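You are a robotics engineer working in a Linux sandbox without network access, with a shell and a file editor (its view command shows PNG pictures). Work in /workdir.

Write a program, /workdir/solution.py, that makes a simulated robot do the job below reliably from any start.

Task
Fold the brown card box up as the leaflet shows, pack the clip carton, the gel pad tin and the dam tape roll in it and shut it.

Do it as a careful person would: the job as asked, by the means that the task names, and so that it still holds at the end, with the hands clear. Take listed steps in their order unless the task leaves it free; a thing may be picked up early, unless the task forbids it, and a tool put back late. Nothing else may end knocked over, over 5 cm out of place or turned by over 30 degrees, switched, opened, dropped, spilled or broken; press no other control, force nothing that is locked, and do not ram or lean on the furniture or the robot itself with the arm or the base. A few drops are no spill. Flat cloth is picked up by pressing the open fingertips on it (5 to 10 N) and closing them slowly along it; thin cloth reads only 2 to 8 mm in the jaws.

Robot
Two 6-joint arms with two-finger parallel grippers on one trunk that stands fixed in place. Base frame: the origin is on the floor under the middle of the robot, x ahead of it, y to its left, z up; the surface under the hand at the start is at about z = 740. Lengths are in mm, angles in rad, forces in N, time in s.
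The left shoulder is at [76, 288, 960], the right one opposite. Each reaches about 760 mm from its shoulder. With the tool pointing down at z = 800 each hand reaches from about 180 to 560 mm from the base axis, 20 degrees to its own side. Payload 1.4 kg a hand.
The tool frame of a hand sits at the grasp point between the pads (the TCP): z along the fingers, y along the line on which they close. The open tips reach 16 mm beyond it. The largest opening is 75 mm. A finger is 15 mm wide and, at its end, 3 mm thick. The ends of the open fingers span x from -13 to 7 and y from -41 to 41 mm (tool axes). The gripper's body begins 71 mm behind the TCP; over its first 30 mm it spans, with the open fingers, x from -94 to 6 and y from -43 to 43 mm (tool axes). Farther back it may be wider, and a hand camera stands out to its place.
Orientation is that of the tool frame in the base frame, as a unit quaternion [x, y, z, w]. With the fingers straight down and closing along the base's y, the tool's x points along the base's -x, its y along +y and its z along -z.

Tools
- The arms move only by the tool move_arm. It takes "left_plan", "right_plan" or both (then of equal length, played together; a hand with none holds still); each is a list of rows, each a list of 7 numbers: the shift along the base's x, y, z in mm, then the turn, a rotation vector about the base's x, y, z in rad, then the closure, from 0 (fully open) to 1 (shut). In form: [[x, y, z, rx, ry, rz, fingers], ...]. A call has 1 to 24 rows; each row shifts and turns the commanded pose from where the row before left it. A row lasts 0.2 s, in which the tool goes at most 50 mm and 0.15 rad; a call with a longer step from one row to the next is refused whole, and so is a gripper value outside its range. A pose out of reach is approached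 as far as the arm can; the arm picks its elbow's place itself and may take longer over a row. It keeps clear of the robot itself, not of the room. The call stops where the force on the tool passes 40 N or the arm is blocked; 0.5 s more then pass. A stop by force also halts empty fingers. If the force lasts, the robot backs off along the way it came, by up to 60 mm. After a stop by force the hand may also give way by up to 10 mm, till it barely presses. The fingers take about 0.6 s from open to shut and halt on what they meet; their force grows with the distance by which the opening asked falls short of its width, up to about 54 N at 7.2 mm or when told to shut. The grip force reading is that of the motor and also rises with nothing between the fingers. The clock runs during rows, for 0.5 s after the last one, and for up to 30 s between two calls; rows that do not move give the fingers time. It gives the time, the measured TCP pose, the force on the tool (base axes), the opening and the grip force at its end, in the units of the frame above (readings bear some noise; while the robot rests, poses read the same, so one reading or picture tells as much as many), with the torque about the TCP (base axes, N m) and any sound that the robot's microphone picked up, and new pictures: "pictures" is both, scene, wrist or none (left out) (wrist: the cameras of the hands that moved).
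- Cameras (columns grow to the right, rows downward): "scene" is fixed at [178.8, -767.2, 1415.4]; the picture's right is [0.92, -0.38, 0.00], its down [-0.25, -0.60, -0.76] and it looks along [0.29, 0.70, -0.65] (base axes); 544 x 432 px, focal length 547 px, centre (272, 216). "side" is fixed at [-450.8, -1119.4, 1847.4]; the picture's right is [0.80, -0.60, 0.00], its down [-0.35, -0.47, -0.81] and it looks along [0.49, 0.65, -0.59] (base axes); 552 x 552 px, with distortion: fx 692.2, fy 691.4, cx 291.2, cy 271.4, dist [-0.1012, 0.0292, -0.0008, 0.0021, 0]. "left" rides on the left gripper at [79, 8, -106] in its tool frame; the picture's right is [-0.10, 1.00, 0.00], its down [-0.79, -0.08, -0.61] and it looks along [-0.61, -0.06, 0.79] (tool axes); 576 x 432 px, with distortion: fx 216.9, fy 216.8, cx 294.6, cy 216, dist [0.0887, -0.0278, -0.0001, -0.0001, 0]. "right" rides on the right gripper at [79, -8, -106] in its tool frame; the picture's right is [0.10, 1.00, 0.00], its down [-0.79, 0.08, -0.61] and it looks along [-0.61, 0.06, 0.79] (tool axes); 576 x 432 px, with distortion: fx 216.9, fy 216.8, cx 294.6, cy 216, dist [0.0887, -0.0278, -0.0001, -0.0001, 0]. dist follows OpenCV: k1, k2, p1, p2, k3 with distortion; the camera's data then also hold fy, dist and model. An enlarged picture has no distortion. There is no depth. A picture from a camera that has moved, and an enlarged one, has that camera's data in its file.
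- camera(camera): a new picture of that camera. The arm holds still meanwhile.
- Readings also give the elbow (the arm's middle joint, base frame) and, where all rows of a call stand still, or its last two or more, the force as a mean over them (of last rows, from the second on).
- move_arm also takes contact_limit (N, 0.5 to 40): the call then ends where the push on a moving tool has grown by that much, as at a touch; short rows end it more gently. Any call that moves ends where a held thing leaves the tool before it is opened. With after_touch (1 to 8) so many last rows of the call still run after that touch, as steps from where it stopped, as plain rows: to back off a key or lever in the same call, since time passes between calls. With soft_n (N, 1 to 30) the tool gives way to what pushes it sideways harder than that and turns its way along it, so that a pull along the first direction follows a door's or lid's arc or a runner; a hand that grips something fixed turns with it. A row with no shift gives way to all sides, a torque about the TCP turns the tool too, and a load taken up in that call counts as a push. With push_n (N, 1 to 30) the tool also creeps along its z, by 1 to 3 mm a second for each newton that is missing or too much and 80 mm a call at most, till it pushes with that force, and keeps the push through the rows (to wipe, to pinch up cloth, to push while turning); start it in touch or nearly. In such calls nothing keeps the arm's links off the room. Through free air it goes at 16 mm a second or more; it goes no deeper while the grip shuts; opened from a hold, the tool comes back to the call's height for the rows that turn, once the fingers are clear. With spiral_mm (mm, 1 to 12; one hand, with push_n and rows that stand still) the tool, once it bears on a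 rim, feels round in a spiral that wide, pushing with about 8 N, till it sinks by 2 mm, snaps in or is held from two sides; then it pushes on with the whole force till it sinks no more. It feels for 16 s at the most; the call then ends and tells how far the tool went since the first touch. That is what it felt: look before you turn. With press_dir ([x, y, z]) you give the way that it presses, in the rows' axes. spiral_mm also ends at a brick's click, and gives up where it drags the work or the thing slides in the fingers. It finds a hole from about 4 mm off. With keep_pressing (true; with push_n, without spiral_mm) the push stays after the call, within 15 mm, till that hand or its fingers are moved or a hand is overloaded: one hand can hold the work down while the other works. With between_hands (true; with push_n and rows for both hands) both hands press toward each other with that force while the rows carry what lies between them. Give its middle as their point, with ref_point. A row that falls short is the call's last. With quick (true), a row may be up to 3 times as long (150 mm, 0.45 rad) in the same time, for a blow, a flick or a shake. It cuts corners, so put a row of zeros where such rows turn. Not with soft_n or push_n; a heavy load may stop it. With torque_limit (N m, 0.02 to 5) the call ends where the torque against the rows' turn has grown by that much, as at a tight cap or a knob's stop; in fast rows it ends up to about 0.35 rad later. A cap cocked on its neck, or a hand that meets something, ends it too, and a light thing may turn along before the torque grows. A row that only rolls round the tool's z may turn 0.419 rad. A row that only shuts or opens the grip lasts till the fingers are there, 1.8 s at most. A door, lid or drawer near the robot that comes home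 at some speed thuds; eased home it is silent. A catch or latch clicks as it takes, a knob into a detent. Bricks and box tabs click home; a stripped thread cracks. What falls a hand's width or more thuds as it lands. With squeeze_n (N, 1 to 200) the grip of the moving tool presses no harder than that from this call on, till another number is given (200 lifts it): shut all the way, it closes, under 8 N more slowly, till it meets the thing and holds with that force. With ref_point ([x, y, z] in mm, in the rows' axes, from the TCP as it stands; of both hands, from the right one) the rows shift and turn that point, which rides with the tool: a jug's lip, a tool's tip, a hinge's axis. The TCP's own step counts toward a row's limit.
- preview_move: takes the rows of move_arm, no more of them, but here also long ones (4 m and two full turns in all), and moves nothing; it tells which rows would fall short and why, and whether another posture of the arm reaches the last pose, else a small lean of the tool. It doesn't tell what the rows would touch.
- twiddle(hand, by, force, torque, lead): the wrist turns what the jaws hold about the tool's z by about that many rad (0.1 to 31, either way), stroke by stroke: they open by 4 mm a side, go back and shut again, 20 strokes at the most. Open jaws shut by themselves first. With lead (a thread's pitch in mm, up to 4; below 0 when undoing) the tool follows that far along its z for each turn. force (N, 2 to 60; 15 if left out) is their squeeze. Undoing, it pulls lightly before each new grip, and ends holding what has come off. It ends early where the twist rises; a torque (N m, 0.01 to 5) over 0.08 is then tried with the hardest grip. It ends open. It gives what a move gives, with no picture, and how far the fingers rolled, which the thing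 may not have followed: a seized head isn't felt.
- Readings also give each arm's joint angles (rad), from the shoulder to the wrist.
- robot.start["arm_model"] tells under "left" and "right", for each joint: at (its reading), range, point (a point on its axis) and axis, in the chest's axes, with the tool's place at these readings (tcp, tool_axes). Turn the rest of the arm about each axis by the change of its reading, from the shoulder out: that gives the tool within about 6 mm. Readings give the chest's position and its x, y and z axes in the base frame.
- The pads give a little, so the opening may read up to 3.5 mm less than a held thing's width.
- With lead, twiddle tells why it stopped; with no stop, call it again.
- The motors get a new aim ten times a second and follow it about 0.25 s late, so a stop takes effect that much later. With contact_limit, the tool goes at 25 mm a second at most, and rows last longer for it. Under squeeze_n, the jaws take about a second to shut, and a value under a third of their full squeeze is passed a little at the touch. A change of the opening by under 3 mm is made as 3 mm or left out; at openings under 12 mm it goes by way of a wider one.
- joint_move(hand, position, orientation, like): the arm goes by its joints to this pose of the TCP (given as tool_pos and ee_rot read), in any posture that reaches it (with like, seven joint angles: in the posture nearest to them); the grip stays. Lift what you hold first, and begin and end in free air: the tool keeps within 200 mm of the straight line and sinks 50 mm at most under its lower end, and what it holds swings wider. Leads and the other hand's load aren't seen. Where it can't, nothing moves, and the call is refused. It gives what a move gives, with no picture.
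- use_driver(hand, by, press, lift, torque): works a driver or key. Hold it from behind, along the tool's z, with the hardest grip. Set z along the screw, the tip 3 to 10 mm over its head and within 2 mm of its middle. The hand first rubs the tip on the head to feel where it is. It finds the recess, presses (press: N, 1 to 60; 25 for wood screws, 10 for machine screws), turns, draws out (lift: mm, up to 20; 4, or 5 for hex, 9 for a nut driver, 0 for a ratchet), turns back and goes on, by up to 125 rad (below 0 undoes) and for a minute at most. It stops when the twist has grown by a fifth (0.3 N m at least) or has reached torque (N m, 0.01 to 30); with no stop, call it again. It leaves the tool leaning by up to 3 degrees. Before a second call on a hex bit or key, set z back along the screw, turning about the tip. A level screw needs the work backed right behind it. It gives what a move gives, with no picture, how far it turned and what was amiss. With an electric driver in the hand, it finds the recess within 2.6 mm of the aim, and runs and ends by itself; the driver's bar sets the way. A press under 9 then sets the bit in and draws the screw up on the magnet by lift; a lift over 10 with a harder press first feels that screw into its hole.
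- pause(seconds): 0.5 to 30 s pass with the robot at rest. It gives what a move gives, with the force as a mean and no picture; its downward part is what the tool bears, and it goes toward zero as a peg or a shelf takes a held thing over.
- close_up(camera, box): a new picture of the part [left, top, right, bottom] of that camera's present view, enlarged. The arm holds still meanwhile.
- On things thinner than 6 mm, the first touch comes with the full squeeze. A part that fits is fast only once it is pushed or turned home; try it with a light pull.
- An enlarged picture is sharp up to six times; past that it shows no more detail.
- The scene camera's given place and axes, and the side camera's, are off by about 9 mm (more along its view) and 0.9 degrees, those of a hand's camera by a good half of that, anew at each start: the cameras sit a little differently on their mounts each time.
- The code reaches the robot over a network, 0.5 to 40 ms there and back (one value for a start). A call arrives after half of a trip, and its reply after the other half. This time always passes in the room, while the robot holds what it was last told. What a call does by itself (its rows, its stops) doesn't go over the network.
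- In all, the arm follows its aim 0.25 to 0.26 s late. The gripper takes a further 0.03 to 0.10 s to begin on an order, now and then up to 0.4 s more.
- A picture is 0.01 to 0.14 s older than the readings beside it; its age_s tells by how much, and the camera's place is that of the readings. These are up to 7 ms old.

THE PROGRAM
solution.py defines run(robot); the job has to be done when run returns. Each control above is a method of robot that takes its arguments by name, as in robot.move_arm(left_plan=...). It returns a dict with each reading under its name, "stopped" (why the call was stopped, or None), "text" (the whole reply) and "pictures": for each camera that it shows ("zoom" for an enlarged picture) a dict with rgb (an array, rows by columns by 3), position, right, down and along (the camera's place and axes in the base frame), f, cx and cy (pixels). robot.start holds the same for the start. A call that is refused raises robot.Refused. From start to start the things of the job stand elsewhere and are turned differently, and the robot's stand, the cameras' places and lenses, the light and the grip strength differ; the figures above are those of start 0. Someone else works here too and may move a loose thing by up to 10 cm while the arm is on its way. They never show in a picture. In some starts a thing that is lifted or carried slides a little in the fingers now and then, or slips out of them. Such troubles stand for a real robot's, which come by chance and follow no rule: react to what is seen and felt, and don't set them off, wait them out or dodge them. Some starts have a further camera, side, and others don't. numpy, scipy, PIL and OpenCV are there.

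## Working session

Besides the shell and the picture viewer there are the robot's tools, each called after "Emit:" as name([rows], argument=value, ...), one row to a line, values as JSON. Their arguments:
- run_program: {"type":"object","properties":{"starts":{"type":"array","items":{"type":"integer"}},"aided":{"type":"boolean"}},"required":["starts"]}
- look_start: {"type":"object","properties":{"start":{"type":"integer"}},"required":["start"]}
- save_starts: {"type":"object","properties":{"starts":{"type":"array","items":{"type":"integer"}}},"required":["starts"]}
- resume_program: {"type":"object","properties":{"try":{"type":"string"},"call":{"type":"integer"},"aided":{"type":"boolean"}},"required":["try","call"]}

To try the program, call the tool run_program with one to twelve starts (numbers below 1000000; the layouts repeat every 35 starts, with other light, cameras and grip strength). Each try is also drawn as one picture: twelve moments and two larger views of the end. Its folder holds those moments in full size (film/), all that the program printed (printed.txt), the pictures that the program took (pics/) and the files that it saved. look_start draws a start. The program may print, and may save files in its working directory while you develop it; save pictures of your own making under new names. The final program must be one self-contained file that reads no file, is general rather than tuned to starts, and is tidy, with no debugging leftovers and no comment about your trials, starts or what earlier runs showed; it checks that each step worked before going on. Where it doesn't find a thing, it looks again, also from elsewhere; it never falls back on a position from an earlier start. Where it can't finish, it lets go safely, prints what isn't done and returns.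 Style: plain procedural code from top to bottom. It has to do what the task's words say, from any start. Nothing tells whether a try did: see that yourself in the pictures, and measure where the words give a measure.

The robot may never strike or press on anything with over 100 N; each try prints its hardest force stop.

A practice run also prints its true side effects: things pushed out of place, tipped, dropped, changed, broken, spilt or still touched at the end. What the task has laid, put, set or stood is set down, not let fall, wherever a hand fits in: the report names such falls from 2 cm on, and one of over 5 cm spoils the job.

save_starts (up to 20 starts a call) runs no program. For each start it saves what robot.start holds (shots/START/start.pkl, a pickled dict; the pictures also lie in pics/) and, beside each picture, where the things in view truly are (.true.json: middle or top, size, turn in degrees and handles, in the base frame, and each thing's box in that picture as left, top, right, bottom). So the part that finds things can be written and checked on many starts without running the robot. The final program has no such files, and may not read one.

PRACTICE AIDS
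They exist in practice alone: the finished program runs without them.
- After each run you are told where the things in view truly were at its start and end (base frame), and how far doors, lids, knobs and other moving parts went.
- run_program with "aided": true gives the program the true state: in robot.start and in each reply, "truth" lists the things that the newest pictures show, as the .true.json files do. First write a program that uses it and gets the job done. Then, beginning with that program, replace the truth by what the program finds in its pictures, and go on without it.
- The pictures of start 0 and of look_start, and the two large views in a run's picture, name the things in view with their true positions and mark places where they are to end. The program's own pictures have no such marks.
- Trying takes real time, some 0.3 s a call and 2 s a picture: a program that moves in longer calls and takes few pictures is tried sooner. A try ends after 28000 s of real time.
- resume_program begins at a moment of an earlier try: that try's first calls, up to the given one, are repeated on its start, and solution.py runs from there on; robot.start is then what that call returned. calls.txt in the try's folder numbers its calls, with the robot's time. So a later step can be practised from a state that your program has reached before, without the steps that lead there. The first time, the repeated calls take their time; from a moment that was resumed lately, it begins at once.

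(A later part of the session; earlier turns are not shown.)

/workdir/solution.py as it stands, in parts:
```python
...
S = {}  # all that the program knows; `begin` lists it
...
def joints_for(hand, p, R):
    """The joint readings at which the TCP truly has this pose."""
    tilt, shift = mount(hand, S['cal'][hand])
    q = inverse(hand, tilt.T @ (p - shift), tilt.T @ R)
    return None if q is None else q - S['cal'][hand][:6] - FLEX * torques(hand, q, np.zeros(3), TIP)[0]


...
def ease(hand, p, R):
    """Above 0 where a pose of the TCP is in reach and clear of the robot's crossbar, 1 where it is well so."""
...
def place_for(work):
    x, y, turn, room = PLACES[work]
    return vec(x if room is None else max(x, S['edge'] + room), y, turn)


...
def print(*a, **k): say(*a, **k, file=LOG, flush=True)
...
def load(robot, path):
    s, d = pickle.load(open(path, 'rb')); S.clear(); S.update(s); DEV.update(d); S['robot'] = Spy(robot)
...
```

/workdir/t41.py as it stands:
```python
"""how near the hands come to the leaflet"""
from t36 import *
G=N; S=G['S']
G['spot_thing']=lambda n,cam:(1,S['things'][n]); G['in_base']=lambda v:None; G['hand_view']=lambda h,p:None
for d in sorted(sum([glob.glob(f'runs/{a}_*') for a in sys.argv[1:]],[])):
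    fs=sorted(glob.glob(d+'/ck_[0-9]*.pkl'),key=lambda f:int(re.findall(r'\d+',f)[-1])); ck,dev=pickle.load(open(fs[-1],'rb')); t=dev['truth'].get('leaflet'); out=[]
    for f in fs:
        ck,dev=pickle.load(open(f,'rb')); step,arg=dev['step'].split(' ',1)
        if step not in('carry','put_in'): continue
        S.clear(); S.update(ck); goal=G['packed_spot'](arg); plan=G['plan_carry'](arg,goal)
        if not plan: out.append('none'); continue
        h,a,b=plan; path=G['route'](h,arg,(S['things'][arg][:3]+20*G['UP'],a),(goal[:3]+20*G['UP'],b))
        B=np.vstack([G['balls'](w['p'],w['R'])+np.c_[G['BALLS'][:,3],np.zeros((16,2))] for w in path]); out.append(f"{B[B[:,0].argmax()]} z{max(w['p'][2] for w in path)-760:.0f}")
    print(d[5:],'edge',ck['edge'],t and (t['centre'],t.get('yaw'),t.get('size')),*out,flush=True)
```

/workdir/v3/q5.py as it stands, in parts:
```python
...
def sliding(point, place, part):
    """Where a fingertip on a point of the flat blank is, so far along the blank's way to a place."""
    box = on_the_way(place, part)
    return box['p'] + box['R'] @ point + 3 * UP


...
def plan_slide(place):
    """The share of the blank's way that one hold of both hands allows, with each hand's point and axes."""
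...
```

Emit:
run_program(starts=[199,204,216,219,236,243], aided=true)

```text
start 199: the program ran to its end; ended at 1208 s after 443 calls; force stops 0; side effects: none; picture: runs/109_start199/film.png
truly, at the start (base frame, mm): brown card box middle [380.0, 81.0, 741.0], turned -52.0 degrees; clip carton middle [694.0, -174.0, 750.0], turned 141.0 degrees; brown card box inside top [381.0, 82.0, 743.0], turned -52.0 degrees; gel pad tin middle [469.0, -201.0, 749.0], turned -180.0 degrees; dam tape roll middle [395.0, 365.0, 749.0], turned -55.0 degrees; brown card box left side middle [312.0, 169.0, 741.0], turned to 0.0 degrees (shut 90.0, open 0.0); brown card box left front ear middle [237.0, 111.0, 741.0], turned to -0.0 degrees (shut 90.0, open 0.0); brown card box left back ear middle [386.0, 226.0, 741.0], turned to 0.0 degrees (shut 90.0, open 0.0); brown card box front wall middle [306.0, 24.0, 741.0], turned to -0.0 degrees (shut 90.0, open 0.0); brown card box wall top middle [284.0, 7.0, 741.0], turned to -0.0 degrees (shut 90.0, open 0.0); brown card box back wall middle [454.0, 138.0, 741.0], turned to -0.0 degrees (shut 90.0, open 0.0); brown card box inner wall middle [262.0, -10.0, 741.0], turned to 0.0 degrees (shut 90.0, open 0.0); brown card box left lid wing middle [466.0, 274.0, 741.0], turned to 0.0 degrees (shut 90.0, open 0.0); brown card box right side middle [448.0, -7.0, 741.0], turned to -0.0 degrees (shut 90.0, open 0.0); brown card box lid middle [525.0, 192.0, 741.0], turned to -0.0 degrees (shut 90.0, open 0.0); brown card box right front ear middle [373.0, -65.0, 741.0], turned to -0.0 degrees (shut 90.0, open 0.0)
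truly, at the end (base frame, mm): brown card box middle [376.0, -30.0, 741.0], turned -3.0 degrees; clip carton middle [421.0, -32.0, 753.0], turned -93.0 degrees; brown card box inside top [376.0, -28.0, 743.0], turned -3.0 degrees; gel pad tin middle [363.0, -4.0, 752.0], turned 179.0 degrees; dam tape roll middle [326.0, -46.0, 752.0], turned -57.0 degrees; brown card box wall top middle [373.0, -96.0, 791.0], turned to 89.8 degrees (shut 90.0, open 0.0); brown card box left front ear middle [316.0, -93.0, 766.0], turned to 89.6 degrees (shut 90.0, open 0.0); brown card box front wall middle [372.0, -99.0, 766.0], turned to 89.4 degrees (shut 90.0, open 0.0); brown card box inner wall middle [373.0, -92.0, 766.0], turned to 89.4 degrees (shut 90.0, open 0.0); brown card box lid flap middle [373.0, -87.0, 769.0], turned to 86.7 degrees (shut 90.0, open 0.0); brown card box right front ear middle [430.0, -98.0, 766.0], turned to 89.6 degrees (shut 90.0, open 0.0); brown card box left back ear middle [320.0, 39.0, 766.0], turned to 89.5 degrees (shut 90.0, open 0.0); brown card box back wall middle [379.0, 40.0, 766.0], turned to 87.4 degrees (shut 90.0, open 0.0); brown card box left side middle [289.0, -26.0, 766.0], turned to 90.5 degrees (shut 90.0, open 0.0); brown card box left lid wing middle [293.0, -21.0, 772.0], turned to 88.5 degrees (shut 90.0, open 0.0); brown card box lid middle [376.0, -23.0, 790.0], turned to 93.0 degrees (shut 90.0, open 0.0)
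truly, parts that move: brown card box left side turns from 90 (shut) to 0 (open) degrees: 0 at the start, 0 to 138.8 on the way, 90.5 at the end; brown card box left front ear turns from 90 (shut) to 0 (open) degrees: -0 at the start, -8.8 to 153.9 on the way, 89.6 at the end; brown card box left back ear turns from 90 (shut) to 0 (open) degrees: 0 at the start, -8.8 to 154.3 on the way, 89.5 at the end; brown card box front wall turns from 90 (shut) to 0 (open) degrees: -0 at the start, -0.8 to 91.2 on the way, 89.4 at the end; brown card box wall top turns from 90 (shut) to 0 (open) degrees: -0 at the start, -0.5 to 98.6 on the way, 89.8 at the end; brown card box back wall turns from 90 (shut) to 0 (open) degrees: -0 at the start, -1.2 to 90.5 on the way, 87.4 at the end; brown card box inner wall turns from 90 (shut) to 0 (open) degrees: 0 at the start, 0 to 106.5 on the way, 89.4 at the end; brown card box left lid wing turns from 90 (shut) to 0 (open) degrees: 0 at the start, 0 to 150 on the way, 88.5 at the end
['The box is folded, packed and shut.'] drawn back 0

start 204: the program ran to its end; ended at 1189 s after 445 calls; force stops 0; side effects: none; picture: runs/109_start204/film.png
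truly, at the start (base frame, mm): brown card box middle [365.0, 159.0, 741.0], turned -128.0 degrees; clip carton middle [270.0, -55.0, 750.0], turned 13.0 degrees; brown card box inside top [367.0, 158.0, 743.0], turned -128.0 degrees; gel pad tin middle [262.0, -209.0, 749.0], turned -128.0 degrees; dam tape roll middle [224.0, 369.0, 749.0], turned 138.0 degrees; brown card box right back ear middle [372.0, 14.0, 741.0], turned to 0.0 degrees (shut 90.0, open 0.0); brown card box right side middle [298.0, 71.0, 741.0], turned to 0.0 degrees (shut 90.0, open 0.0); brown card box right lid wing middle [451.0, -33.0, 741.0], turned to 0.0 degrees (shut 90.0, open 0.0); brown card box right front ear middle [222.0, 129.0, 741.0], turned to -0.0 degrees (shut 90.0, open 0.0); brown card box wall top middle [269.0, 233.0, 741.0], turned to -0.0 degrees (shut 90.0, open 0.0); brown card box inner wall middle [247.0, 250.0, 741.0], turned to -0.0 degrees (shut 90.0, open 0.0); brown card box front wall middle [291.0, 216.0, 741.0], turned to -0.0 degrees (shut 90.0, open 0.0); brown card box left front ear middle [358.0, 305.0, 741.0], turned to -0.0 degrees (shut 90.0, open 0.0); brown card box back wall middle [440.0, 102.0, 741.0], turned to -0.0 degrees (shut 90.0, open 0.0); brown card box left side middle [433.0, 247.0, 741.0], turned to 0.0 degrees (shut 90.0, open 0.0); brown card box lid middle [510.0, 48.0, 741.0], turned to -0.0 degrees (shut 90.0, open 0.0)
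truly, at the end (base frame, mm): brown card box middle [393.0, -26.0, 741.0], turned 1.0 degrees; clip carton middle [439.0, -25.0, 753.0], turned 92.0 degrees; brown card box inside top [393.0, -24.0, 743.0], turned 1.0 degrees; gel pad tin middle [385.0, -4.0, 752.0], turned -130.0 degrees; dam tape roll middle [351.0, -47.0, 752.0], turned 137.0 degrees; brown card box left front ear middle [337.0, -93.0, 766.0], turned to 89.6 degrees (shut 90.0, open 0.0); brown card box wall top middle [394.0, -92.0, 791.0], turned to 89.7 degrees (shut 90.0, open 0.0); brown card box front wall middle [394.0, -95.0, 766.0], turned to 89.4 degrees (shut 90.0, open 0.0); brown card box inner wall middle [394.0, -88.0, 766.0], turned to 89.5 degrees (shut 90.0, open 0.0); brown card box lid flap middle [394.0, -84.0, 769.0], turned to 86.5 degrees (shut 90.0, open 0.0); brown card box right front ear middle [452.0, -91.0, 766.0], turned to 89.6 degrees (shut 90.0, open 0.0); brown card box left back ear middle [333.0, 39.0, 766.0], turned to 89.4 degrees (shut 90.0, open 0.0); brown card box left side middle [306.0, -27.0, 766.0], turned to 89.3 degrees (shut 90.0, open 0.0); brown card box left lid wing middle [311.0, -23.0, 771.0], turned to 88.9 degrees (shut 90.0, open 0.0); brown card box back wall middle [392.0, 44.0, 766.0], turned to 87.6 degrees (shut 90.0, open 0.0); brown card box lid middle [393.0, -19.0, 790.0], turned to 93.2 degrees (shut 90.0, open 0.0)
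truly, parts that move: brown card box right back ear turns from 90 (shut) to 0 (open) degrees: 0 at the start, -6.6 to 154.6 on the way, 89.4 at the end; brown card box right side turns from 90 (shut) to 0 (open) degrees: 0 at the start, 0 to 137.8 on the way, 89.4 at the end; brown card box right lid wing turns from 90 (shut) to 0 (open) degrees: 0 at the start, -0.7 to 151 on the way, 88.6 at the end; brown card box right front ear turns from 90 (shut) to 0 (open) degrees: -0 at the start, -6.6 to 153.8 on the way, 89.6 at the end; brown card box wall top turns from 90 (shut) to 0 (open) degrees: -0 at the start, -0.1 to 97.4 on the way, 89.7 at the end; brown card box inner wall turns from 90 (shut) to 0 (open) degrees: -0 at the start, -0 to 110.4 on the way, 89.5 at the end; brown card box front wall turns from 90 (shut) to 0 (open) degrees: -0 at the start, -1.6 to 90.9 on the way, 89.4 at the end; brown card box left front ear turns from 90 (shut) to 0 (open) degrees: -0 at the start, -7 to 153.5 on the way, 89.6 at the end
['The box is folded, packed and shut.'] drawn back 0

start 216: the program ran to its end; ended at 1188 s after 436 calls; force stops 0; side effects: none; picture: runs/109_start216/film.png
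truly, at the start (base frame, mm): brown card box middle [500.0, -35.0, 741.0], turned -135.0 degrees; clip carton middle [419.0, -306.0, 750.0], turned 60.0 degrees; brown card box inside top [501.0, -36.0, 743.0], turned -135.0 degrees; gel pad tin middle [429.0, -201.0, 749.0], turned -110.0 degrees; dam tape roll middle [456.0, 244.0, 749.0], turned -59.0 degrees; brown card box inner wall middle [395.0, 71.0, 741.0], turned to 0.0 degrees (shut 90.0, open 0.0); brown card box right front ear middle [354.0, -46.0, 741.0], turned to -0.0 degrees (shut 90.0, open 0.0); brown card box wall top middle [414.0, 51.0, 741.0], turned to -0.0 degrees (shut 90.0, open 0.0); brown card box front wall middle [434.0, 31.0, 741.0], turned to -0.0 degrees (shut 90.0, open 0.0); brown card box right side middle [421.0, -113.0, 741.0], turned to -0.0 degrees (shut 90.0, open 0.0); brown card box right back ear middle [487.0, -180.0, 741.0], turned to 0.0 degrees (shut 90.0, open 0.0); brown card box left front ear middle [512.0, 110.0, 741.0], turned to -0.0 degrees (shut 90.0, open 0.0); brown card box right lid wing middle [559.0, -237.0, 741.0], turned to 0.0 degrees (shut 90.0, open 0.0); brown card box left side middle [579.0, 43.0, 741.0], turned to -0.0 degrees (shut 90.0, open 0.0); brown card box back wall middle [566.0, -102.0, 741.0], turned to -0.0 degrees (shut 90.0, open 0.0); brown card box lid middle [628.0, -165.0, 741.0], turned to -0.0 degrees (shut 90.0, open 0.0)
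truly, at the end (base frame, mm): brown card box middle [378.0, -25.0, 741.0], turned -2.0 degrees; clip carton middle [423.0, -25.0, 753.0], turned 88.0 degrees; brown card box inside top [378.0, -24.0, 743.0], turned -2.0 degrees; gel pad tin middle [371.0, -1.0, 752.0], turned -66.0 degrees; dam tape roll middle [329.0, -41.0, 752.0], turned -61.0 degrees; brown card box wall top middle [375.0, -91.0, 791.0], turned to 89.2 degrees (shut 90.0, open 0.0); brown card box left front ear middle [318.0, -89.0, 766.0], turned to 89.6 degrees (shut 90.0, open 0.0); brown card box front wall middle [375.0, -95.0, 766.0], turned to 89.4 degrees (shut 90.0, open 0.0); brown card box inner wall middle [376.0, -88.0, 766.0], turned to 90.0 degrees (shut 90.0, open 0.0); brown card box lid flap middle [376.0, -83.0, 768.0], turned to 86.8 degrees (shut 90.0, open 0.0); brown card box right front ear middle [433.0, -94.0, 766.0], turned to 89.6 degrees (shut 90.0, open 0.0); brown card box left back ear middle [322.0, 43.0, 766.0], turned to 89.5 degrees (shut 90.0, open 0.0); brown card box back wall middle [381.0, 44.0, 766.0], turned to 88.0 degrees (shut 90.0, open 0.0); brown card box left side middle [292.0, -22.0, 766.0], turned to 90.5 degrees (shut 90.0, open 0.0); brown card box left lid wing middle [296.0, -18.0, 771.0], turned to 88.6 degrees (shut 90.0, open 0.0); brown card box lid middle [378.0, -19.0, 789.0], turned to 93.0 degrees (shut 90.0, open 0.0)
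truly, parts that move: brown card box inner wall turns from 90 (shut) to 0 (open) degrees: 0 at the start, 0 to 111.3 on the way, 90 at the end; brown card box right front ear turns from 90 (shut) to 0 (open) degrees: -0 at the start, -12.3 to 153.4 on the way, 89.6 at the end; brown card box wall top turns from 90 (shut) to 0 (open) degrees: -0 at the start, -0.2 to 98.2 on the way, 89.2 at the end; brown card box front wall turns from 90 (shut) to 0 (open) degrees: -0 at the start, -2.6 to 90.9 on the way, 89.4 at the end; brown card box right side turns from 90 (shut) to 0 (open) degrees: -0 at the start, -0 to 140.4 on the way, 89.3 at the end; brown card box right back ear turns from 90 (shut) to 0 (open) degrees: 0 at the start, -12.2 to 154 on the way, 89.4 at the end; brown card box left front ear turns from 90 (shut) to 0 (open) degrees: -0 at the start, -8.4 to 153.6 on the way, 89.6 at the end; brown card box right lid wing turns from 90 (shut) to 0 (open) degrees: 0 at the start, -0.3 to 150.5 on the way, 88.4 at the end
['The box is folded, packed and shut.'] drawn back 0

start 219: the program ran to its end; ended at 1182 s after 432 calls; force stops 0; side effects: none; picture: runs/109_start219/film.png
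truly, at the start (base frame, mm): brown card box middle [475.0, -27.0, 741.0], turned -26.0 degrees; clip carton middle [362.0, -280.0, 750.0], turned -78.0 degrees; brown card box inside top [476.0, -26.0, 743.0], turned -26.0 degrees; gel pad tin middle [541.0, -247.0, 749.0], turned -145.0 degrees; dam tape roll middle [461.0, 353.0, 749.0], turned -136.0 degrees; brown card box inner wall middle [410.0, -161.0, 741.0], turned to 0.0 degrees (shut 90.0, open 0.0); brown card box left back ear middle [417.0, 106.0, 741.0], turned to 0.0 degrees (shut 90.0, open 0.0); brown card box wall top middle [422.0, -136.0, 741.0], turned to -0.0 degrees (shut 90.0, open 0.0); brown card box left side middle [375.0, 22.0, 741.0], turned to -0.0 degrees (shut 90.0, open 0.0); brown card box front wall middle [434.0, -111.0, 741.0], turned to -0.0 degrees (shut 90.0, open 0.0); brown card box left front ear middle [334.0, -63.0, 741.0], turned to -0.0 degrees (shut 90.0, open 0.0); brown card box left lid wing middle [467.0, 183.0, 741.0], turned to 0.0 degrees (shut 90.0, open 0.0); brown card box right front ear middle [533.0, -161.0, 741.0], turned to -0.0 degrees (shut 90.0, open 0.0); brown card box back wall middle [517.0, 57.0, 741.0], turned to -0.0 degrees (shut 90.0, open 0.0); brown card box lid middle [556.0, 137.0, 741.0], turned to -0.0 degrees (shut 90.0, open 0.0); brown card box right side middle [575.0, -76.0, 741.0], turned to -0.0 degrees (shut 90.0, open 0.0)
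truly, at the end (base frame, mm): brown card box middle [384.0, -24.0, 741.0], turned -1.0 degrees; brown card box inside top [384.0, -22.0, 743.0], turned -1.0 degrees; gel pad tin middle [372.0, -1.0, 752.0], turned -114.0 degrees; dam tape roll middle [333.0, -44.0, 752.0], turned -136.0 degrees; brown card box left front ear middle [326.0, -89.0, 766.0], turned to 89.6 degrees (shut 90.0, open 0.0); brown card box wall top middle [383.0, -90.0, 791.0], turned to 90.3 degrees (shut 90.0, open 0.0); brown card box front wall middle [383.0, -93.0, 766.0], turned to 89.4 degrees (shut 90.0, open 0.0); brown card box inner wall middle [383.0, -86.0, 766.0], turned to 88.8 degrees (shut 90.0, open 0.0); brown card box lid flap middle [383.0, -81.0, 768.0], turned to 86.0 degrees (shut 90.0, open 0.0); brown card box right front ear middle [441.0, -90.0, 766.0], turned to 89.6 degrees (shut 90.0, open 0.0); brown card box left back ear middle [326.0, 43.0, 766.0], turned to 89.5 degrees (shut 90.0, open 0.0); brown card box back wall middle [385.0, 47.0, 766.0], turned to 87.5 degrees (shut 90.0, open 0.0); brown card box left side middle [298.0, -22.0, 766.0], turned to 90.9 degrees (shut 90.0, open 0.0); brown card box left lid wing middle [302.0, -18.0, 771.0], turned to 88.3 degrees (shut 90.0, open 0.0); brown card box lid middle [384.0, -17.0, 789.0], turned to 93.7 degrees (shut 90.0, open 0.0); brown card box right back ear middle [444.0, 41.0, 766.0], turned to 89.4 degrees (shut 90.0, open 0.0)
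truly, parts that move: brown card box inner wall turns from 90 (shut) to 0 (open) degrees: 0 at the start, 0 to 109.7 on the way, 88.8 at the end; brown card box left back ear turns from 90 (shut) to 0 (open) degrees: 0 at the start, -7.9 to 153.4 on the way, 89.5 at the end; brown card box wall top turns from 90 (shut) to 0 (open) degrees: -0 at the start, -0.2 to 98.2 on the way, 90.3 at the end; brown card box left side turns from 90 (shut) to 0 (open) degrees: -0 at the start, -0 to 138.4 on the way, 90.9 at the end; brown card box front wall turns from 90 (shut) to 0 (open) degrees: -0 at the start, -4 to 90.7 on the way, 89.4 at the end; brown card box left front ear turns from 90 (shut) to 0 (open) degrees: -0 at the start, -7.9 to 153.8 on the way, 89.6 at the end; brown card box left lid wing turns from 90 (shut) to 0 (open) degrees: 0 at the start, 0 to 149.6 on the way, 88.3 at the end; brown card box right front ear turns from 90 (shut) to 0 (open) degrees: -0 at the start, -12.9 to 152.8 on the way, 89.6 at the end
['The box is folded, packed and shut.'] drawn back 0

start 236: the program ran to its end; ended at 1214 s after 444 calls; force stops 0; side effects: none; picture: runs/109_start236/film.png
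truly, at the start (base frame, mm): brown card box middle [463.0, -6.0, 741.0], turned -83.0 degrees; clip carton middle [511.0, -292.0, 750.0], turned -101.0 degrees; brown card box inside top [464.0, -5.0, 743.0], turned -83.0 degrees; gel pad tin middle [662.0, -302.0, 749.0], turned 27.0 degrees; dam tape roll middle [502.0, 229.0, 749.0], turned -75.0 degrees; brown card box left front ear middle [354.0, 92.0, 741.0], turned to -0.0 degrees (shut 90.0, open 0.0); brown card box inner wall middle [315.0, -25.0, 741.0], turned to 0.0 degrees (shut 90.0, open 0.0); brown card box wall top middle [342.0, -21.0, 741.0], turned to -0.0 degrees (shut 90.0, open 0.0); brown card box front wall middle [370.0, -18.0, 741.0], turned to -0.0 degrees (shut 90.0, open 0.0); brown card box left side middle [448.0, 105.0, 741.0], turned to -0.0 degrees (shut 90.0, open 0.0); brown card box right front ear middle [383.0, -128.0, 741.0], turned to -0.0 degrees (shut 90.0, open 0.0); brown card box left back ear middle [541.0, 116.0, 741.0], turned to 0.0 degrees (shut 90.0, open 0.0); brown card box right side middle [477.0, -116.0, 741.0], turned to -0.0 degrees (shut 90.0, open 0.0); brown card box back wall middle [556.0, 7.0, 741.0], turned to -0.0 degrees (shut 90.0, open 0.0); brown card box right back ear middle [569.0, -104.0, 741.0], turned to 0.0 degrees (shut 90.0, open 0.0); brown card box left lid wing middle [633.0, 118.0, 741.0], turned to 0.0 degrees (shut 90.0, open 0.0)
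truly, at the end (base frame, mm): brown card box middle [383.0, -30.0, 741.0], turned -3.0 degrees; clip carton middle [426.0, -30.0, 753.0], turned -92.0 degrees; brown card box inside top [383.0, -29.0, 743.0], turned -3.0 degrees; gel pad tin middle [377.0, -7.0, 752.0], turned 87.0 degrees; dam tape roll middle [334.0, -50.0, 752.0], turned -76.0 degrees; brown card box wall top middle [380.0, -96.0, 791.0], turned to 89.6 degrees (shut 90.0, open 0.0); brown card box left front ear middle [323.0, -94.0, 766.0], turned to 89.6 degrees (shut 90.0, open 0.0); brown card box front wall middle [380.0, -100.0, 766.0], turned to 89.4 degrees (shut 90.0, open 0.0); brown card box inner wall middle [380.0, -93.0, 766.0], turned to 89.6 degrees (shut 90.0, open 0.0); brown card box lid flap middle [380.0, -88.0, 769.0], turned to 87.4 degrees (shut 90.0, open 0.0); brown card box right front ear middle [437.0, -99.0, 766.0], turned to 89.6 degrees (shut 90.0, open 0.0); brown card box left back ear middle [327.0, 38.0, 766.0], turned to 89.5 degrees (shut 90.0, open 0.0); brown card box back wall middle [386.0, 39.0, 766.0], turned to 88.4 degrees (shut 90.0, open 0.0); brown card box left side middle [297.0, -26.0, 766.0], turned to 90.5 degrees (shut 90.0, open 0.0); brown card box left lid wing middle [301.0, -23.0, 771.0], turned to 88.7 degrees (shut 90.0, open 0.0); brown card box lid middle [383.0, -24.0, 790.0], turned to 92.5 degrees (shut 90.0, open 0.0)
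truly, parts that move: brown card box left front ear turns from 90 (shut) to 0 (open) degrees: -0 at the start, -9.1 to 153.2 on the way, 89.6 at the end; brown card box inner wall turns from 90 (shut) to 0 (open) degrees: 0 at the start, 0 to 109.9 on the way, 89.6 at the end; brown card box wall top turns from 90 (shut) to 0 (open) degrees: -0 at the start, -0.5 to 98.2 on the way, 89.6 at the end; brown card box front wall turns from 90 (shut) to 0 (open) degrees: -0 at the start, -1.4 to 90.9 on the way, 89.4 at the end; brown card box left side turns from 90 (shut) to 0 (open) degrees: -0 at the start, -0 to 139 on the way, 90.5 at the end; brown card box right front ear turns from 90 (shut) to 0 (open) degrees: -0 at the start, -12.1 to 154.5 on the way, 89.6 at the end; brown card box left back ear turns from 90 (shut) to 0 (open) degrees: 0 at the start, -9.1 to 154.4 on the way, 89.5 at the end; brown card box right side turns from 90 (shut) to 0 (open) degrees: -0 at the start, -0 to 140.3 on the way, 89.3 at the end
['The box is folded, packed and shut.'] drawn back 1

start 243: the program ran to its end; ended at 1188 s after 442 calls; force stops 0; side effects: none; picture: runs/109_start243/film.png
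truly, at the start (base frame, mm): brown card box middle [327.0, 100.0, 741.0], turned -129.0 degrees; clip carton middle [326.0, -123.0, 750.0], turned 0.0 degrees; brown card box inside top [328.0, 99.0, 743.0], turned -129.0 degrees; gel pad tin middle [460.0, -227.0, 749.0], turned 87.0 degrees; dam tape roll middle [337.0, 357.0, 749.0], turned 99.0 degrees; brown card box right back ear middle [330.0, -45.0, 741.0], turned to 0.0 degrees (shut 90.0, open 0.0); brown card box front wall middle [254.0, 159.0, 741.0], turned to -0.0 degrees (shut 90.0, open 0.0); brown card box right side middle [257.0, 14.0, 741.0], turned to -0.0 degrees (shut 90.0, open 0.0); brown card box wall top middle [232.0, 176.0, 741.0], turned to -0.0 degrees (shut 90.0, open 0.0); brown card box inner wall middle [211.0, 194.0, 741.0], turned to 0.0 degrees (shut 90.0, open 0.0); brown card box left front ear middle [323.0, 246.0, 741.0], turned to -0.0 degrees (shut 90.0, open 0.0); brown card box left side middle [397.0, 187.0, 741.0], turned to -0.0 degrees (shut 90.0, open 0.0); brown card box right lid wing middle [408.0, -94.0, 741.0], turned to 0.0 degrees (shut 90.0, open 0.0); brown card box right front ear middle [183.0, 73.0, 741.0], turned to -0.0 degrees (shut 90.0, open 0.0); brown card box back wall middle [400.0, 41.0, 741.0], turned to -0.0 degrees (shut 90.0, open 0.0); brown card box left back ear middle [469.0, 128.0, 741.0], turned to 0.0 degrees (shut 90.0, open 0.0)
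truly, at the end (base frame, mm): brown card box middle [392.0, -23.0, 741.0], turned 0.0 degrees; clip carton middle [438.0, -24.0, 753.0], turned 90.0 degrees; brown card box inside top [392.0, -21.0, 743.0], turned 0.0 degrees; gel pad tin middle [377.0, 5.0, 752.0], turned 87.0 degrees; dam tape roll middle [345.0, -41.0, 752.0], turned 100.0 degrees; brown card box left front ear middle [335.0, -88.0, 766.0], turned to 89.6 degrees (shut 90.0, open 0.0); brown card box wall top middle [392.0, -89.0, 790.0], turned to 91.0 degrees (shut 90.0, open 0.0); brown card box front wall middle [392.0, -92.0, 766.0], turned to 89.4 degrees (shut 90.0, open 0.0); brown card box inner wall middle [392.0, -85.0, 766.0], turned to 88.2 degrees (shut 90.0, open 0.0); brown card box lid flap middle [392.0, -80.0, 769.0], turned to 86.3 degrees (shut 90.0, open 0.0); brown card box right front ear middle [449.0, -89.0, 766.0], turned to 89.6 degrees (shut 90.0, open 0.0); brown card box left back ear middle [334.0, 44.0, 766.0], turned to 89.5 degrees (shut 90.0, open 0.0); brown card box back wall middle [393.0, 47.0, 766.0], turned to 87.4 degrees (shut 90.0, open 0.0); brown card box left side middle [306.0, -22.0, 766.0], turned to 90.4 degrees (shut 90.0, open 0.0); brown card box left lid wing middle [310.0, -18.0, 771.0], turned to 88.7 degrees (shut 90.0, open 0.0); brown card box lid middle [392.0, -16.0, 790.0], turned to 93.3 degrees (shut 90.0, open 0.0)
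truly, parts that move: brown card box right back ear turns from 90 (shut) to 0 (open) degrees: 0 at the start, -13.2 to 153.7 on the way, 89.4 at the end; brown card box front wall turns from 90 (shut) to 0 (open) degrees: -0 at the start, -2 to 91 on the way, 89.4 at the end; brown card box right side turns from 90 (shut) to 0 (open) degrees: -0 at the start, -0 to 140.9 on the way, 89.5 at the end; brown card box wall top turns from 90 (shut) to 0 (open) degrees: -0 at the start, -0.3 to 98.4 on the way, 91 at the end; brown card box inner wall turns from 90 (shut) to 0 (open) degrees: 0 at the start, 0 to 108.8 on the way, 88.2 at the end; brown card box left front ear turns from 90 (shut) to 0 (open) degrees: -0 at the start, -7.2 to 154.2 on the way, 89.6 at the end; brown card box left side turns from 90 (shut) to 0 (open) degrees: -0 at the start, -0 to 138 on the way, 90.4 at the end; brown card box right lid wing turns from 90 (shut) to 0 (open) degrees: 0 at the start, -0.6 to 150.8 on the way, 88.5 at the end
['The box is folded, packed and shut.'] drawn back 0
```

```bash
cd /workdir; python sm.py 109; grep -h "hover" runs/109_*/log.txt | awk '{printf "%s %s %s %s %s | ", $3,$4,$(NF-2),$(NF-1),$NF; if (NR%4==0) print ""}'; echo; grep -c "left the tool" runs/109_*/log.txt; cat runs/105_start199/printed.txt runs/105_start219/printed.txt runs/105_start236/printed.txt; for s in 199 219 236; do grep -n joint_move runs/105_start$s/calls.txt | head -3; done; grep "^>" runs/109_start199/log.txt | cut -c3-50 | tr '\n' ';'
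```

```text
== 109_start199 26 steps; last: shut_lid lid | seen #51 0.82 376 -25 -2.4 bw=88 lid=92 lf=88 | err 1.1 1.1 0.6
  again 27 set_aside clip carton after: found #2 +0 carton [ 614.5 -168.5  740.   141. ] err 3 -0 0; tin [ 470.  -198.5  740.     0. ] err 2 -1 0; rol
  303 hold_front [ 440. -150. : seen #24 0.61 440 -126 5.8 b=0 | err 1.2 6.2 0.5 bw:44(39)
  303 hold_front [ 440. -150. : seen #25 0.61 440 -126 5.8  | err 1.2 6.2 0.5 bw:44(39)
  The box is folded, packed and shut.
== 109_start204 26 steps; last: shut_lid lid | seen #48 0.77 381 -28 -0.1 bw=87 lid=92 lf=88 | err 0.8 -1.3 -0.9
  hover #5 0.88 tin [ 246. -208.  740.    0.] err -6 2 0
  hover #6 0.87 tin [ 246.5 -209.   740.     0. ] err -6 1 0
  55 slide_blank [338. 0. -90: seen #9 0.18 344 24 -97.7  | err -6.4 -14.3 3.5
  301 hold_front [ 440. -150. : seen #24 0.80 436 -139 6.6 b=0 bw=41 | err -1.2 -3.6 -1.2
  hover #42 0.91 roll [217.5 368.5 740.    0. ] err 7 1 0
  hover #43 0.95 roll [218.5 368.  740.    0. ] err 8 0 0
  The box is folded, packed and shut.
== 109_start216 27 steps; last: shut_lid lid | seen #52 0.86 379 -27 -2.1 bw=87 lid=95 lf=88 | err 1.4 -0.7 0.3
  296 hold_front [ 440. -150. : seen #26 0.53 441 -138 5.5 b=0 bw=41 | err 1.9 -5.3 0.0
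  296 hold_front [ 440. -150. : seen #27 0.52 441 -139 5.5  | err 1.9 -5.3 0.0
  The box is folded, packed and shut.
== 109_start219 26 steps; last: shut_lid lid | seen #48 0.86 384 -21 -0.0 bw=88 lid=95 lf=88 | err 0.6 1.8 0.8
  hover #32 0.96 carton [ 400.5 -406.5  740.   106. ] err 6 -1 1
  hover #36 0.83 tin [ 511.  -408.5  740.     0. ] err 8 3 0
  hover #37 0.81 tin [ 510.  -409.5  740.     0. ] err 7 2 0
  The box is folded, packed and shut.
== 109_start236 27 steps; last: shut_lid lid | seen #53 0.86 382 -27 -2.3 bw=88 lid=93 lf=88 | err 1.1 0.5 0.3
  STOP 74 slide_blank:1275 stopped in row 18 (right hand): the arm was blocked (hand on something outside)
  70 slide_blank [338. 0. -90: seen #12 0.15 468 0 -86.1  | err 110.7 3.6 4.7
  308 hold_front [ 440. -150. : seen #27 0.58 442 -126 6.0 b=0 | err 2.1 6.5 1.2 bw:44(39)
  308 hold_front [ 440. -150. : seen #28 0.58 442 -126 6.0  | err 2.1 6.5 1.2 bw:44(39)
  319 fold_wing left lid wing: seen #29 0.59 448 -135 7.3 bw=41 llw=92 | err 3.8 2.1 1.2
  The box is folded, packed and shut.
== 109_start243 27 steps; last: shut_lid lid | seen #49 0.79 390 -23 -0.9 bw=88 lid=89 lf=87 | err 0.5 0.2 -0.6
  52 slide_blank [338. 0. -90: seen #9 0.30 347 26 -101.0  | err -4.0 -8.1 1.8
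  hover #38 0.86 tin [ 510. -408.  740.    0.] err 1 -6 0
  The box is folded, packed and shut.
0.85 carton 2 1 0 | 0.78 carton 2 -1 0 | 0.57 tin 2 0 0 | 0.84 tin 1 -3 0 | 
0.83 tin 1 -3 0 | 0.95 carton 3 0 1 | 0.96 carton 4 -2 0 | 0.83 tin 5 -4 0 | 
0.82 tin 5 -3 0 | 0.91 roll 0 0 0 | 0.89 roll -1 0 0 | 0.96 carton -5 1 -1 | 
0.98 carton -3 1 -1 | 0.88 tin -6 2 0 | 0.87 tin -6 1 0 | 0.98 carton -4 -3 -2 | 
0.97 carton -5 -4 -1 | 0.83 tin -5 -4 0 | 0.83 tin -4 -3 0 | 0.91 roll 7 1 0 | 
0.95 roll 8 0 0 | 0.96 carton 2 1 0 | 0.96 carton 2 2 0 | 0.94 tin 1 2 0 | 
0.92 tin 2 -0 0 | 0.83 roll -0 -0 0 | 0.78 roll -1 -1 0 | 0.97 carton 3 -0 0 | 
0.96 carton 3 -0 1 | 0.95 tin 3 0 0 | 0.92 tin 3 -0 0 | 0.81 roll 0 -0 0 | 
0.72 roll 1 -1 0 | 0.98 carton 3 -2 1 | 0.96 carton 3 -2 1 | 0.83 tin 4 3 0 | 
0.83 tin 4 2 0 | 0.97 carton 5 -2 1 | 0.96 carton 6 -1 1 | 0.83 tin 8 3 0 | 
0.81 tin 7 2 0 | 0.92 roll -3 4 0 | 0.96 roll -2 2 0 | 0.92 carton 3 1 0 | 
0.95 carton 2 0 0 | 0.72 tin 5 4 0 | 0.70 tin 5 2 0 | 0.92 roll -2 -1 0 | 
0.91 roll -0 -0 0 | 0.95 carton 5 1 0 | 0.95 carton 5 0 0 | 0.83 tin 5 3 0 | 
0.80 tin 4 1 0 | 0.90 roll -2 2 0 | 0.84 roll -2 2 0 | 0.97 carton -1 -1 0 | 
0.97 carton -1 -2 0 | 0.85 tin -4 -3 0 | 0.84 tin -3 -4 0 | 0.98 carton -1 -2 -1 | 
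0.97 carton -0 -5 -1 | 0.87 tin -1 -4 0 | 0.86 tin 1 -6 0 | 0.98 roll 5 -1 0 | 
0.96 roll 5 -1 0 | 
runs/109_start199/log.txt:0
runs/109_start204/log.txt:1
runs/109_start216/log.txt:0
runs/109_start219/log.txt:0
runs/109_start236/log.txt:0
runs/109_start243/log.txt:0
Drawing back: a move was cut short (stopped in row 14 (right hand): the force on the tool passed its limit at 40 N (the readings are from after the stop); the commanded pose is now the measured one)
The box is folded, packed and shut.
Drawing back: a move was cut short (stopped in row 2 (right hand): the force on the tool passed its limit at 40 N (the readings are from after the stop); the commanded pose is now the measured one)
The box is folded, packed and shut.
Drawing back: a move was cut short (stopped in row 18 (right hand): the arm was blocked (hand on something outside); the commanded pose is now the measured one)
The box is folded, packed and shut.
125:125 366.9 s joint_move
127:127 370.6 s joint_move
268:268 723.0 s joint_move
270:270 726.6 s joint_move
73:73 218.4 s joint_move
75:75 222.1 s joint_move
22 set_aside clip carton t 91;27 set_aside clip carton t 115;45 set_aside gel pad tin t 155;67 slide_blank [338.   0. -90.] t 205;92 pry_up left side t 271;105 push_over left side t 304;123 pry_up right side t 350;136 push_over right side t 386;154 shift_by_side [358.   0.   0.] t 432;161 fold_ear left back ear t 457;178 fold_ear right back ear t 506;197 fold_ear left front ear t 562;214 fold_ear right front ear t 612;233 roll_front front wall t 668;279 press_tabs front wall t 756;291 raise_back back wall t 783;303 hold_front [ 440. -150.    5.] t 822;313 fold_wing left lid wing t 845;326 hold_front [ 400. -120.   20.] t 889;329 fold_wing right lid wing t 895;342 shift_by_front [375. -30.   0.] t 938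;346 fold_flap lid flap t 952;359 put_in clip carton t 992;377 put_in gel pad tin t 1040;397 put_in dam tape roll t 1085;417 shut_lid lid t 1140;
```

```bash
cd /workdir; grep -n -A8 "^> 70" runs/109_start236/log.txt | cut -c1-200; sed -n '/^def slide_blank/,/^def hold_down/p' q5.py | head -150; grep -n "^def " q5.py | awk -F'[ (]' '{printf "%s ", $2}'
```

```text
20:> 70 slide_blank [338.   0. -90.] t 205
21-   STOP 74 slide_blank:1275 stopped in row 18 (right hand): the arm was blocked (hand on something outside); the commanded pose is now the measured one []
22-Drawing back: a move was cut short (stopped in row 18 (right hand): the arm was blocked (hand on something outside); the commanded pose is now the measured one)
23-  seen #12 0.15 468 0 -86.1  | err 110.7 3.6 4.7 
24-  seen #13 0.90 357 -4 -90.1  | err -0.7 -0.7 0.7 
25-> 81 slide_blank [338.   0. -90.] t 234
26-  seen #14 0.91 339 2 -90.6  | err -0.5 -0.5 0.7 
27-off [-2.4  2.5  0. ] 0.58 scene [ 8.4 16.2 -4.2] [0.  0.1 0.6] views 18
28-> 106 pry_up left side t 300
def slide_blank(place):
    """Draw the flat blank towards a place with a fingertip of each hand, as far as one hold allows."""
    def spot(hand, part):
        return sliding(point[hand], place, part * share)

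    share, point, axes = plan_slide(place)
    travel({h: way(spot(h, 0) + 10 * UP, axes[h], 1, at=TIP) for h in HANDS})
    move({h: [way(spot(h, 0)), way(force=-10 * UP)] for h in HANDS}, speed=40)
    pull = {h: 5 * unit(spot(h, 1) - spot(h, 0.9)) - 10 * UP for h in HANDS}
    move({h: [way(spot(h, part), force=pull[h]) for part in np.linspace(0, 1, 9)[1:]] for h in HANDS}, speed=80)
    for _ in range(3):
        miss = {h: (spot(h, 1) - place_of(h)) * [1, 1, 0] for h in HANDS}
        if max(map(np.linalg.norm, miss.values())) < 4:
            break
        move({h: way(force=S['arm'][h]['force'] + np.clip(0.3 * miss[h], -3, 3)) for h in HANDS})
    left, right = (place_of(h) for h in HANDS)
    turn = wrap(heading(left - right) - heading(point['left'] - point['right']))
    middle = (left + right - about(UP, turn) @ (point['left'] + point['right'])) / 2
    S['box'] = dict(flat_box(*middle[:2], turn), angles=S['box']['angles'])
    move({h: [way(force=np.zeros(3)), way(*eased(h, place_of(h) + 80 * UP, axes[h]))] for h in HANDS})


def grip_card(hand, least=0.8):
    """Shut a hand, and check that there is card in it."""
    move({hand: way(grip=1)}, hold=4, squeeze_n=200)
    if not least < read_width(hand) < least + 8:
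        raise Trouble(f'the {hand} hand missed the card')


def side_holds():
    """The poses, in the box's own axes, in which a hand has room to take a raised side wall."""
    box = S['box']
    edges = (outline_points(box) - box['p']) @ box['R']
    walls = [x for x, name in ((-87, 'left side'), (87, 'right side')) if angle(name) > 70]
    holds = [(vec(x, y, 30), tool(bulge, 0, lean))
             for x in walls for y in (-25, 0, 25) for bulge in (90, -90) for lean in range(-45, 46, 15)]
    return [(p, R) for p, R in holds if clearance(p, R, 34, edges[np.abs(edges[:, 0] - p[0]) > 9]) > 6]


def shift_by_side(place):
    """Take the box by a side wall and slide it towards a place, as far as one hold allows."""
    def rating(hand, point, R):
        return min(ease(hand, t + T @ point, T @ R) for t, T in checks) - 1.5 * (1 + R[2, 2]) - abs(point[1]) / 150

    holds = side_holds()
    for share in (1, 0.7, 0.5, 0.3):
        boxes = [on_the_way(place, part) for part in np.linspace(0, share, 7)]
        checks = [(b['p'], b['R']) for b in boxes] + [(b['p'] + 110 * UP, b['R']) for b in (boxes[0], boxes[-1])]
        mark, hand, point, R = best_of([(rating(h, *hold), h, *hold) for h in HANDS for hold in holds], [0] * 4)
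        if mark > 0.5:
            break
    else:
        raise Trouble('the box is out of reach')
    (p, turn), *poses = [(b['p'] + b['R'] @ point, b['R'] @ R) for b in boxes]
    travel({OTHER[hand]: parked(OTHER[hand]),
            hand: [way(p - 60 * turn[:, 2], turn, closure(34), at=np.zeros(3)), way(p)]})
    grip_card(hand)
    move({hand: [way(*pose, force=-2.5 * UP) for pose in poses]}, speed=100, turn=0.5)
    S['box'] = boxes[-1]
    let_go(hand, 26)


def on_front(box):
    """The pose in which the right hand holds the front wall. It leans less than a tilted tray."""
    p = pose_on(box, 'base', vec(24, -65.5, 35), np.eye(3))[0]
    return p, box['R'] @ about([-1, 0, 0], 0.6 * box['angles'][0]) @ tool(0, -42)


def follow_holder():
    """The tray is where the hand that holds it has got to."""
    shift = place_of('right', np.zeros(3)) - on_front(S['box'])[0]
    S['box'] = dict(S['box'], p=S['box']['p'] + shift * [1, 1, 0])


def hold_front(place):
    """The right hand takes the tray by its front wall, sets it level, slides it to a place and holds it down there."""
    box, tilted = S['box'], bool(angle('base') > 3)
    if 'right' not in S['busy']:
        p, R = on_front(box)
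        travel({'right': way(p - 45 * R[:, 2], R, closure(44), at=np.zeros(3))})
        settle('right', within=2)
        move({'right': way(p)}, speed=60)
        grip_card('right', 5)
        S['busy'].add('right')
    level = [way(*on_front(changed(box, base=tilt))) for tilt in np.linspace(angle('base'), 0, 5)[1:]] * tilted
    S['box'] = changed(on_the_way(place, 1), base=0, back_wall=angle('back wall') - 5 * tilted)
    move({'right': level + [way(force=-3 * UP), way(*on_front(S['box'])), way(force=-12 * UP)]}, speed=80, turn=0.5)
    follow_holder()


def shift_by_front(place):
    hold_front(place)
    let_go('right')


# ---------------------------------------------------------------- moves about a crease

def work_at(name):
    """Take a panel's crease as the origin of `local`. Gives the hand on that panel's side, then the other."""
    _, point, axis, _ = PANELS[name]
    along = S['box']['R'] @ [*axis, 0]
    out = np.cross(UP, along)
    along = along * np.sign(along[0])
    S['origin'], S['axes'] = S['box']['p'] + S['box']['R'] @ [*point, 0], np.column_stack([out, along, UP])
    return ('left', 'right') if out[1] > 0 else ('right', 'left')


def local(p=None, R=None, grip=None, force=None, at=None):
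    """A way point in the crease's axes: out along the flat panel, along the crease away from the robot, and up."""
    axes = S['axes']
    mirror = vec(1, np.sign(np.linalg.det(axes)), 1)
    return way(None if p is None else S['origin'] + axes @ p, None if R is None else axes @ R * mirror, grip,
               None if force is None else axes @ force, None if at is None else at * mirror)


def local_place(hand):
    return (place_of(hand, S['arm'][hand]['at']) - S['origin']) @ S['axes']


def polar(radius, degrees, along=0):
    return vec(radius * np.cos(np.radians(degrees)), along, radius * np.sin(np.radians(degrees)))


def pad_corner(R, opening):
    """In the tool's axes, the lowest point of the pad's end on the finger that lies inside the crease."""
    return vec(6 * np.clip(-R[2, 0] / 0.1, -1, 1), -np.sign(R[0, 1]) * opening / 2, 16)


def hold_down(hand, place, opening):
on_the_way lies_at sliding slide_holds plan_slide slide_blank grip_card side_holds shift_by_side on_front follow_holder hold_front shift_by_front work_at local local_place polar pad_corner hold_down let_set pry_up push_over fold_ear fork press_along raise_front curl_inner_wall pinch_walls roll_front press_tabs raise_back take_from_end fold_wing fold_flap behind_lid astride_flap lower_lid tuck_flap press_lid shut_lid 
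```

```bash
cd /workdir; sed -n 1275p runs/109_start236/solution.py; sed -n '/^def slide_holds/,/^def slide_blank/p' q5.py; sed -n 68,78p runs/109_start236/calls.txt; cat > /tmp/t.py <<'E'
import pickle, numpy as np, solution as s
class R: Refused=Exception; start={}
st,d=pickle.load(open('/workdir/runs/109_start236/ck_70.pkl','rb')); s.S.update(st)
place=s.place_for('sides'); share,point,axes=s.plan_slide(place)
print(share,point,axes)
for h in s.HANDS:
  for part in (0,.25,.5,.75,1):
    p=s.sliding(point[h],place,part*share); R_=axes[h]
    print(h,p,np.round(s.joints_for(h,p-R_@s.TIP,R_),2).tolist(), round(s.ease(h,p-R_@s.TIP,R_),2))
E
PYTHONPATH=/workdir python /tmp/t.py
```

```text
    move({h: [way(spot(h, part), force=pull[h]) for part in np.linspace(0, 1, 9)[1:]] for h in HANDS}, speed=80)
def slide_holds(hand, place, share):
    """How a fingertip can draw the blank for a share of its way: a mark, the point, the axes, the path, the balls."""
    s, holds = SIDE[hand], []
    turns = tool(0, -20, 25 * s), tool(-50 * s, -10, 20 * s), tool(-60 * s, 5, 15 * s), tool(-40 * s, -25, 35 * s)
    for point in SLIDE_POINTS:
        path = np.array([sliding(point, place, part) for part in np.linspace(0, share, 4)])
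        if path[:, 0].min() > S['edge'] + 15:
            best, R = best_of((min(ease(hand, p - R @ TIP, R) for p in path), R) for R in turns)
            holds.append((best, point, R, path, np.array([balls(p - R @ TIP, R) for p in path])))
    return holds


def plan_slide(place):
    """The share of the blank's way that one hold of both hands allows, with each hand's point and axes."""
    for share in (1, 0.7, 0.5, 0.3):
        lefts, rights = (slide_holds(h, place, share) for h in HANDS)
        pairs = [(min(a[0], b[0], gap_between(a[4], b[4]).min() / 50, np.linalg.norm(a[1] - b[1]) / 200,
                      (a[3] - b[3])[:, 1].min() / 60), a, b) for a in lefts for b in rights]
        mark, left, right = best_of(pairs, [0] * 3)
        if mark > 0.5:
            return share, dict(left=left[1], right=right[1]), dict(left=left[2], right=right[2])
    raise Trouble('the blank lies out of the reach of both hands')


def slide_blank(place):
68 198.4 s move_arm
69 205.1 s move_arm
70 205.2 s close_up
71 212.2 s move_arm
72 213.4 s move_arm
73 215.1 s move_arm
74 219.9 s move_arm
75 222.9 s move_arm
76 223.6 s joint_move
77 226.6 s move_arm
78 227.3 s joint_moveTraceback (most recent call last):
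  File "/tmp/t.py", line 1, in <module>
    import pickle, numpy as np, solution as s
  File "/workdir/solution.py", line 11, in <module>
    import cv2
ModuleNotFoundError: No module named 'cv2'
```

```bash
cd /workdir; cp /tmp/t.py t41.py; python t41.py
```

```text
1 {'left': array([-60., -40.,   0.]), 'right': array([ 60., 150.,   0.])} {'left': array([[-0.6,  0.8,  0.2],
       [ 0.7,  0.6, -0.3],
       [-0.4, -0.1, -0.9]]), 'right': array([[-0.5, -0.8,  0.3],
       [-0.5,  0.6,  0.6],
       [-0.7,  0.1, -0.7]])}
left [412.1  52.2 744.5] [-0.59, 0.69, 1.82, 0.24, -0.2, 0.32] 1.0
left [383.4  54.2 744.5] [-0.63, 0.62, 1.95, 0.17, -0.18, 0.29] 1.0
left [354.8  56.2 744.5] [-0.67, 0.55, 2.07, 0.11, -0.17, 0.25] 1.0
left [326.3  58.1 744.5] [-0.72, 0.49, 2.19, 0.05, -0.15, 0.2] 1.0
left [298.   60.  744.5] [-0.77, 0.43, 2.29, -0.0, -0.14, 0.15] 1.0
right [616.8 -40.4 744.5] [0.33, 1.26, 0.83, 0.48, 0.43, -0.37] 1.0
right [584.8 -45.4 744.5] [0.34, 1.1, 1.17, 0.3, 0.42, -0.36] 1.0
right [552.7 -50.3 744.5] [0.35, 0.98, 1.42, 0.17, 0.41, -0.35] 1.0
right [520.4 -55.2 744.5] [0.37, 0.88, 1.62, 0.06, 0.4, -0.33] 1.0
right [488.  -60.  744.5] [0.38, 0.79, 1.81, -0.05, 0.4, -0.32] 1.0
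```

```bash
cd /workdir; sed -n 112,125p runs/105_start199/calls.txt | tr '\n' ';'; echo; sed -n 255,268p runs/105_start219/calls.txt | tr '\n' ';'; cat > solution.py <<'E'
import numpy as np
def run(robot):
    r = robot.start
    print([(k, r[k]) for k in r if k.endswith(('tool_pos', 'ee_rot', 'ft_force', 'width', 'stopped', 'clock'))])
    robot.camera(camera='scene'); robot.camera(camera='right'); robot.camera(camera='left')
E
```

```text
112 333.0 s move_arm;113 338.5 s move_arm;114 340.1 s move_arm;115 340.2 s close_up;116 346.5 s move_arm;117 347.6 s move_arm;118 348.8 s move_arm;119 349.9 s move_arm;120 351.1 s move_arm;121 353.3 s move_arm;122 360.0 s move_arm;123 363.3 s move_arm;124 366.1 s move_arm;125 366.9 s joint_move;
255 704.3 s move_arm;256 705.8 s move_arm;257 707.2 s move_arm;258 708.5 s move_arm;259 710.1 s move_arm;260 711.9 s move_arm;261 713.2 s move_arm;262 714.7 s move_arm;263 716.0 s move_arm;264 717.4 s move_arm;265 718.5 s move_arm;266 719.3 s move_arm;267 722.2 s move_arm;268 723.0 s joint_move;
```

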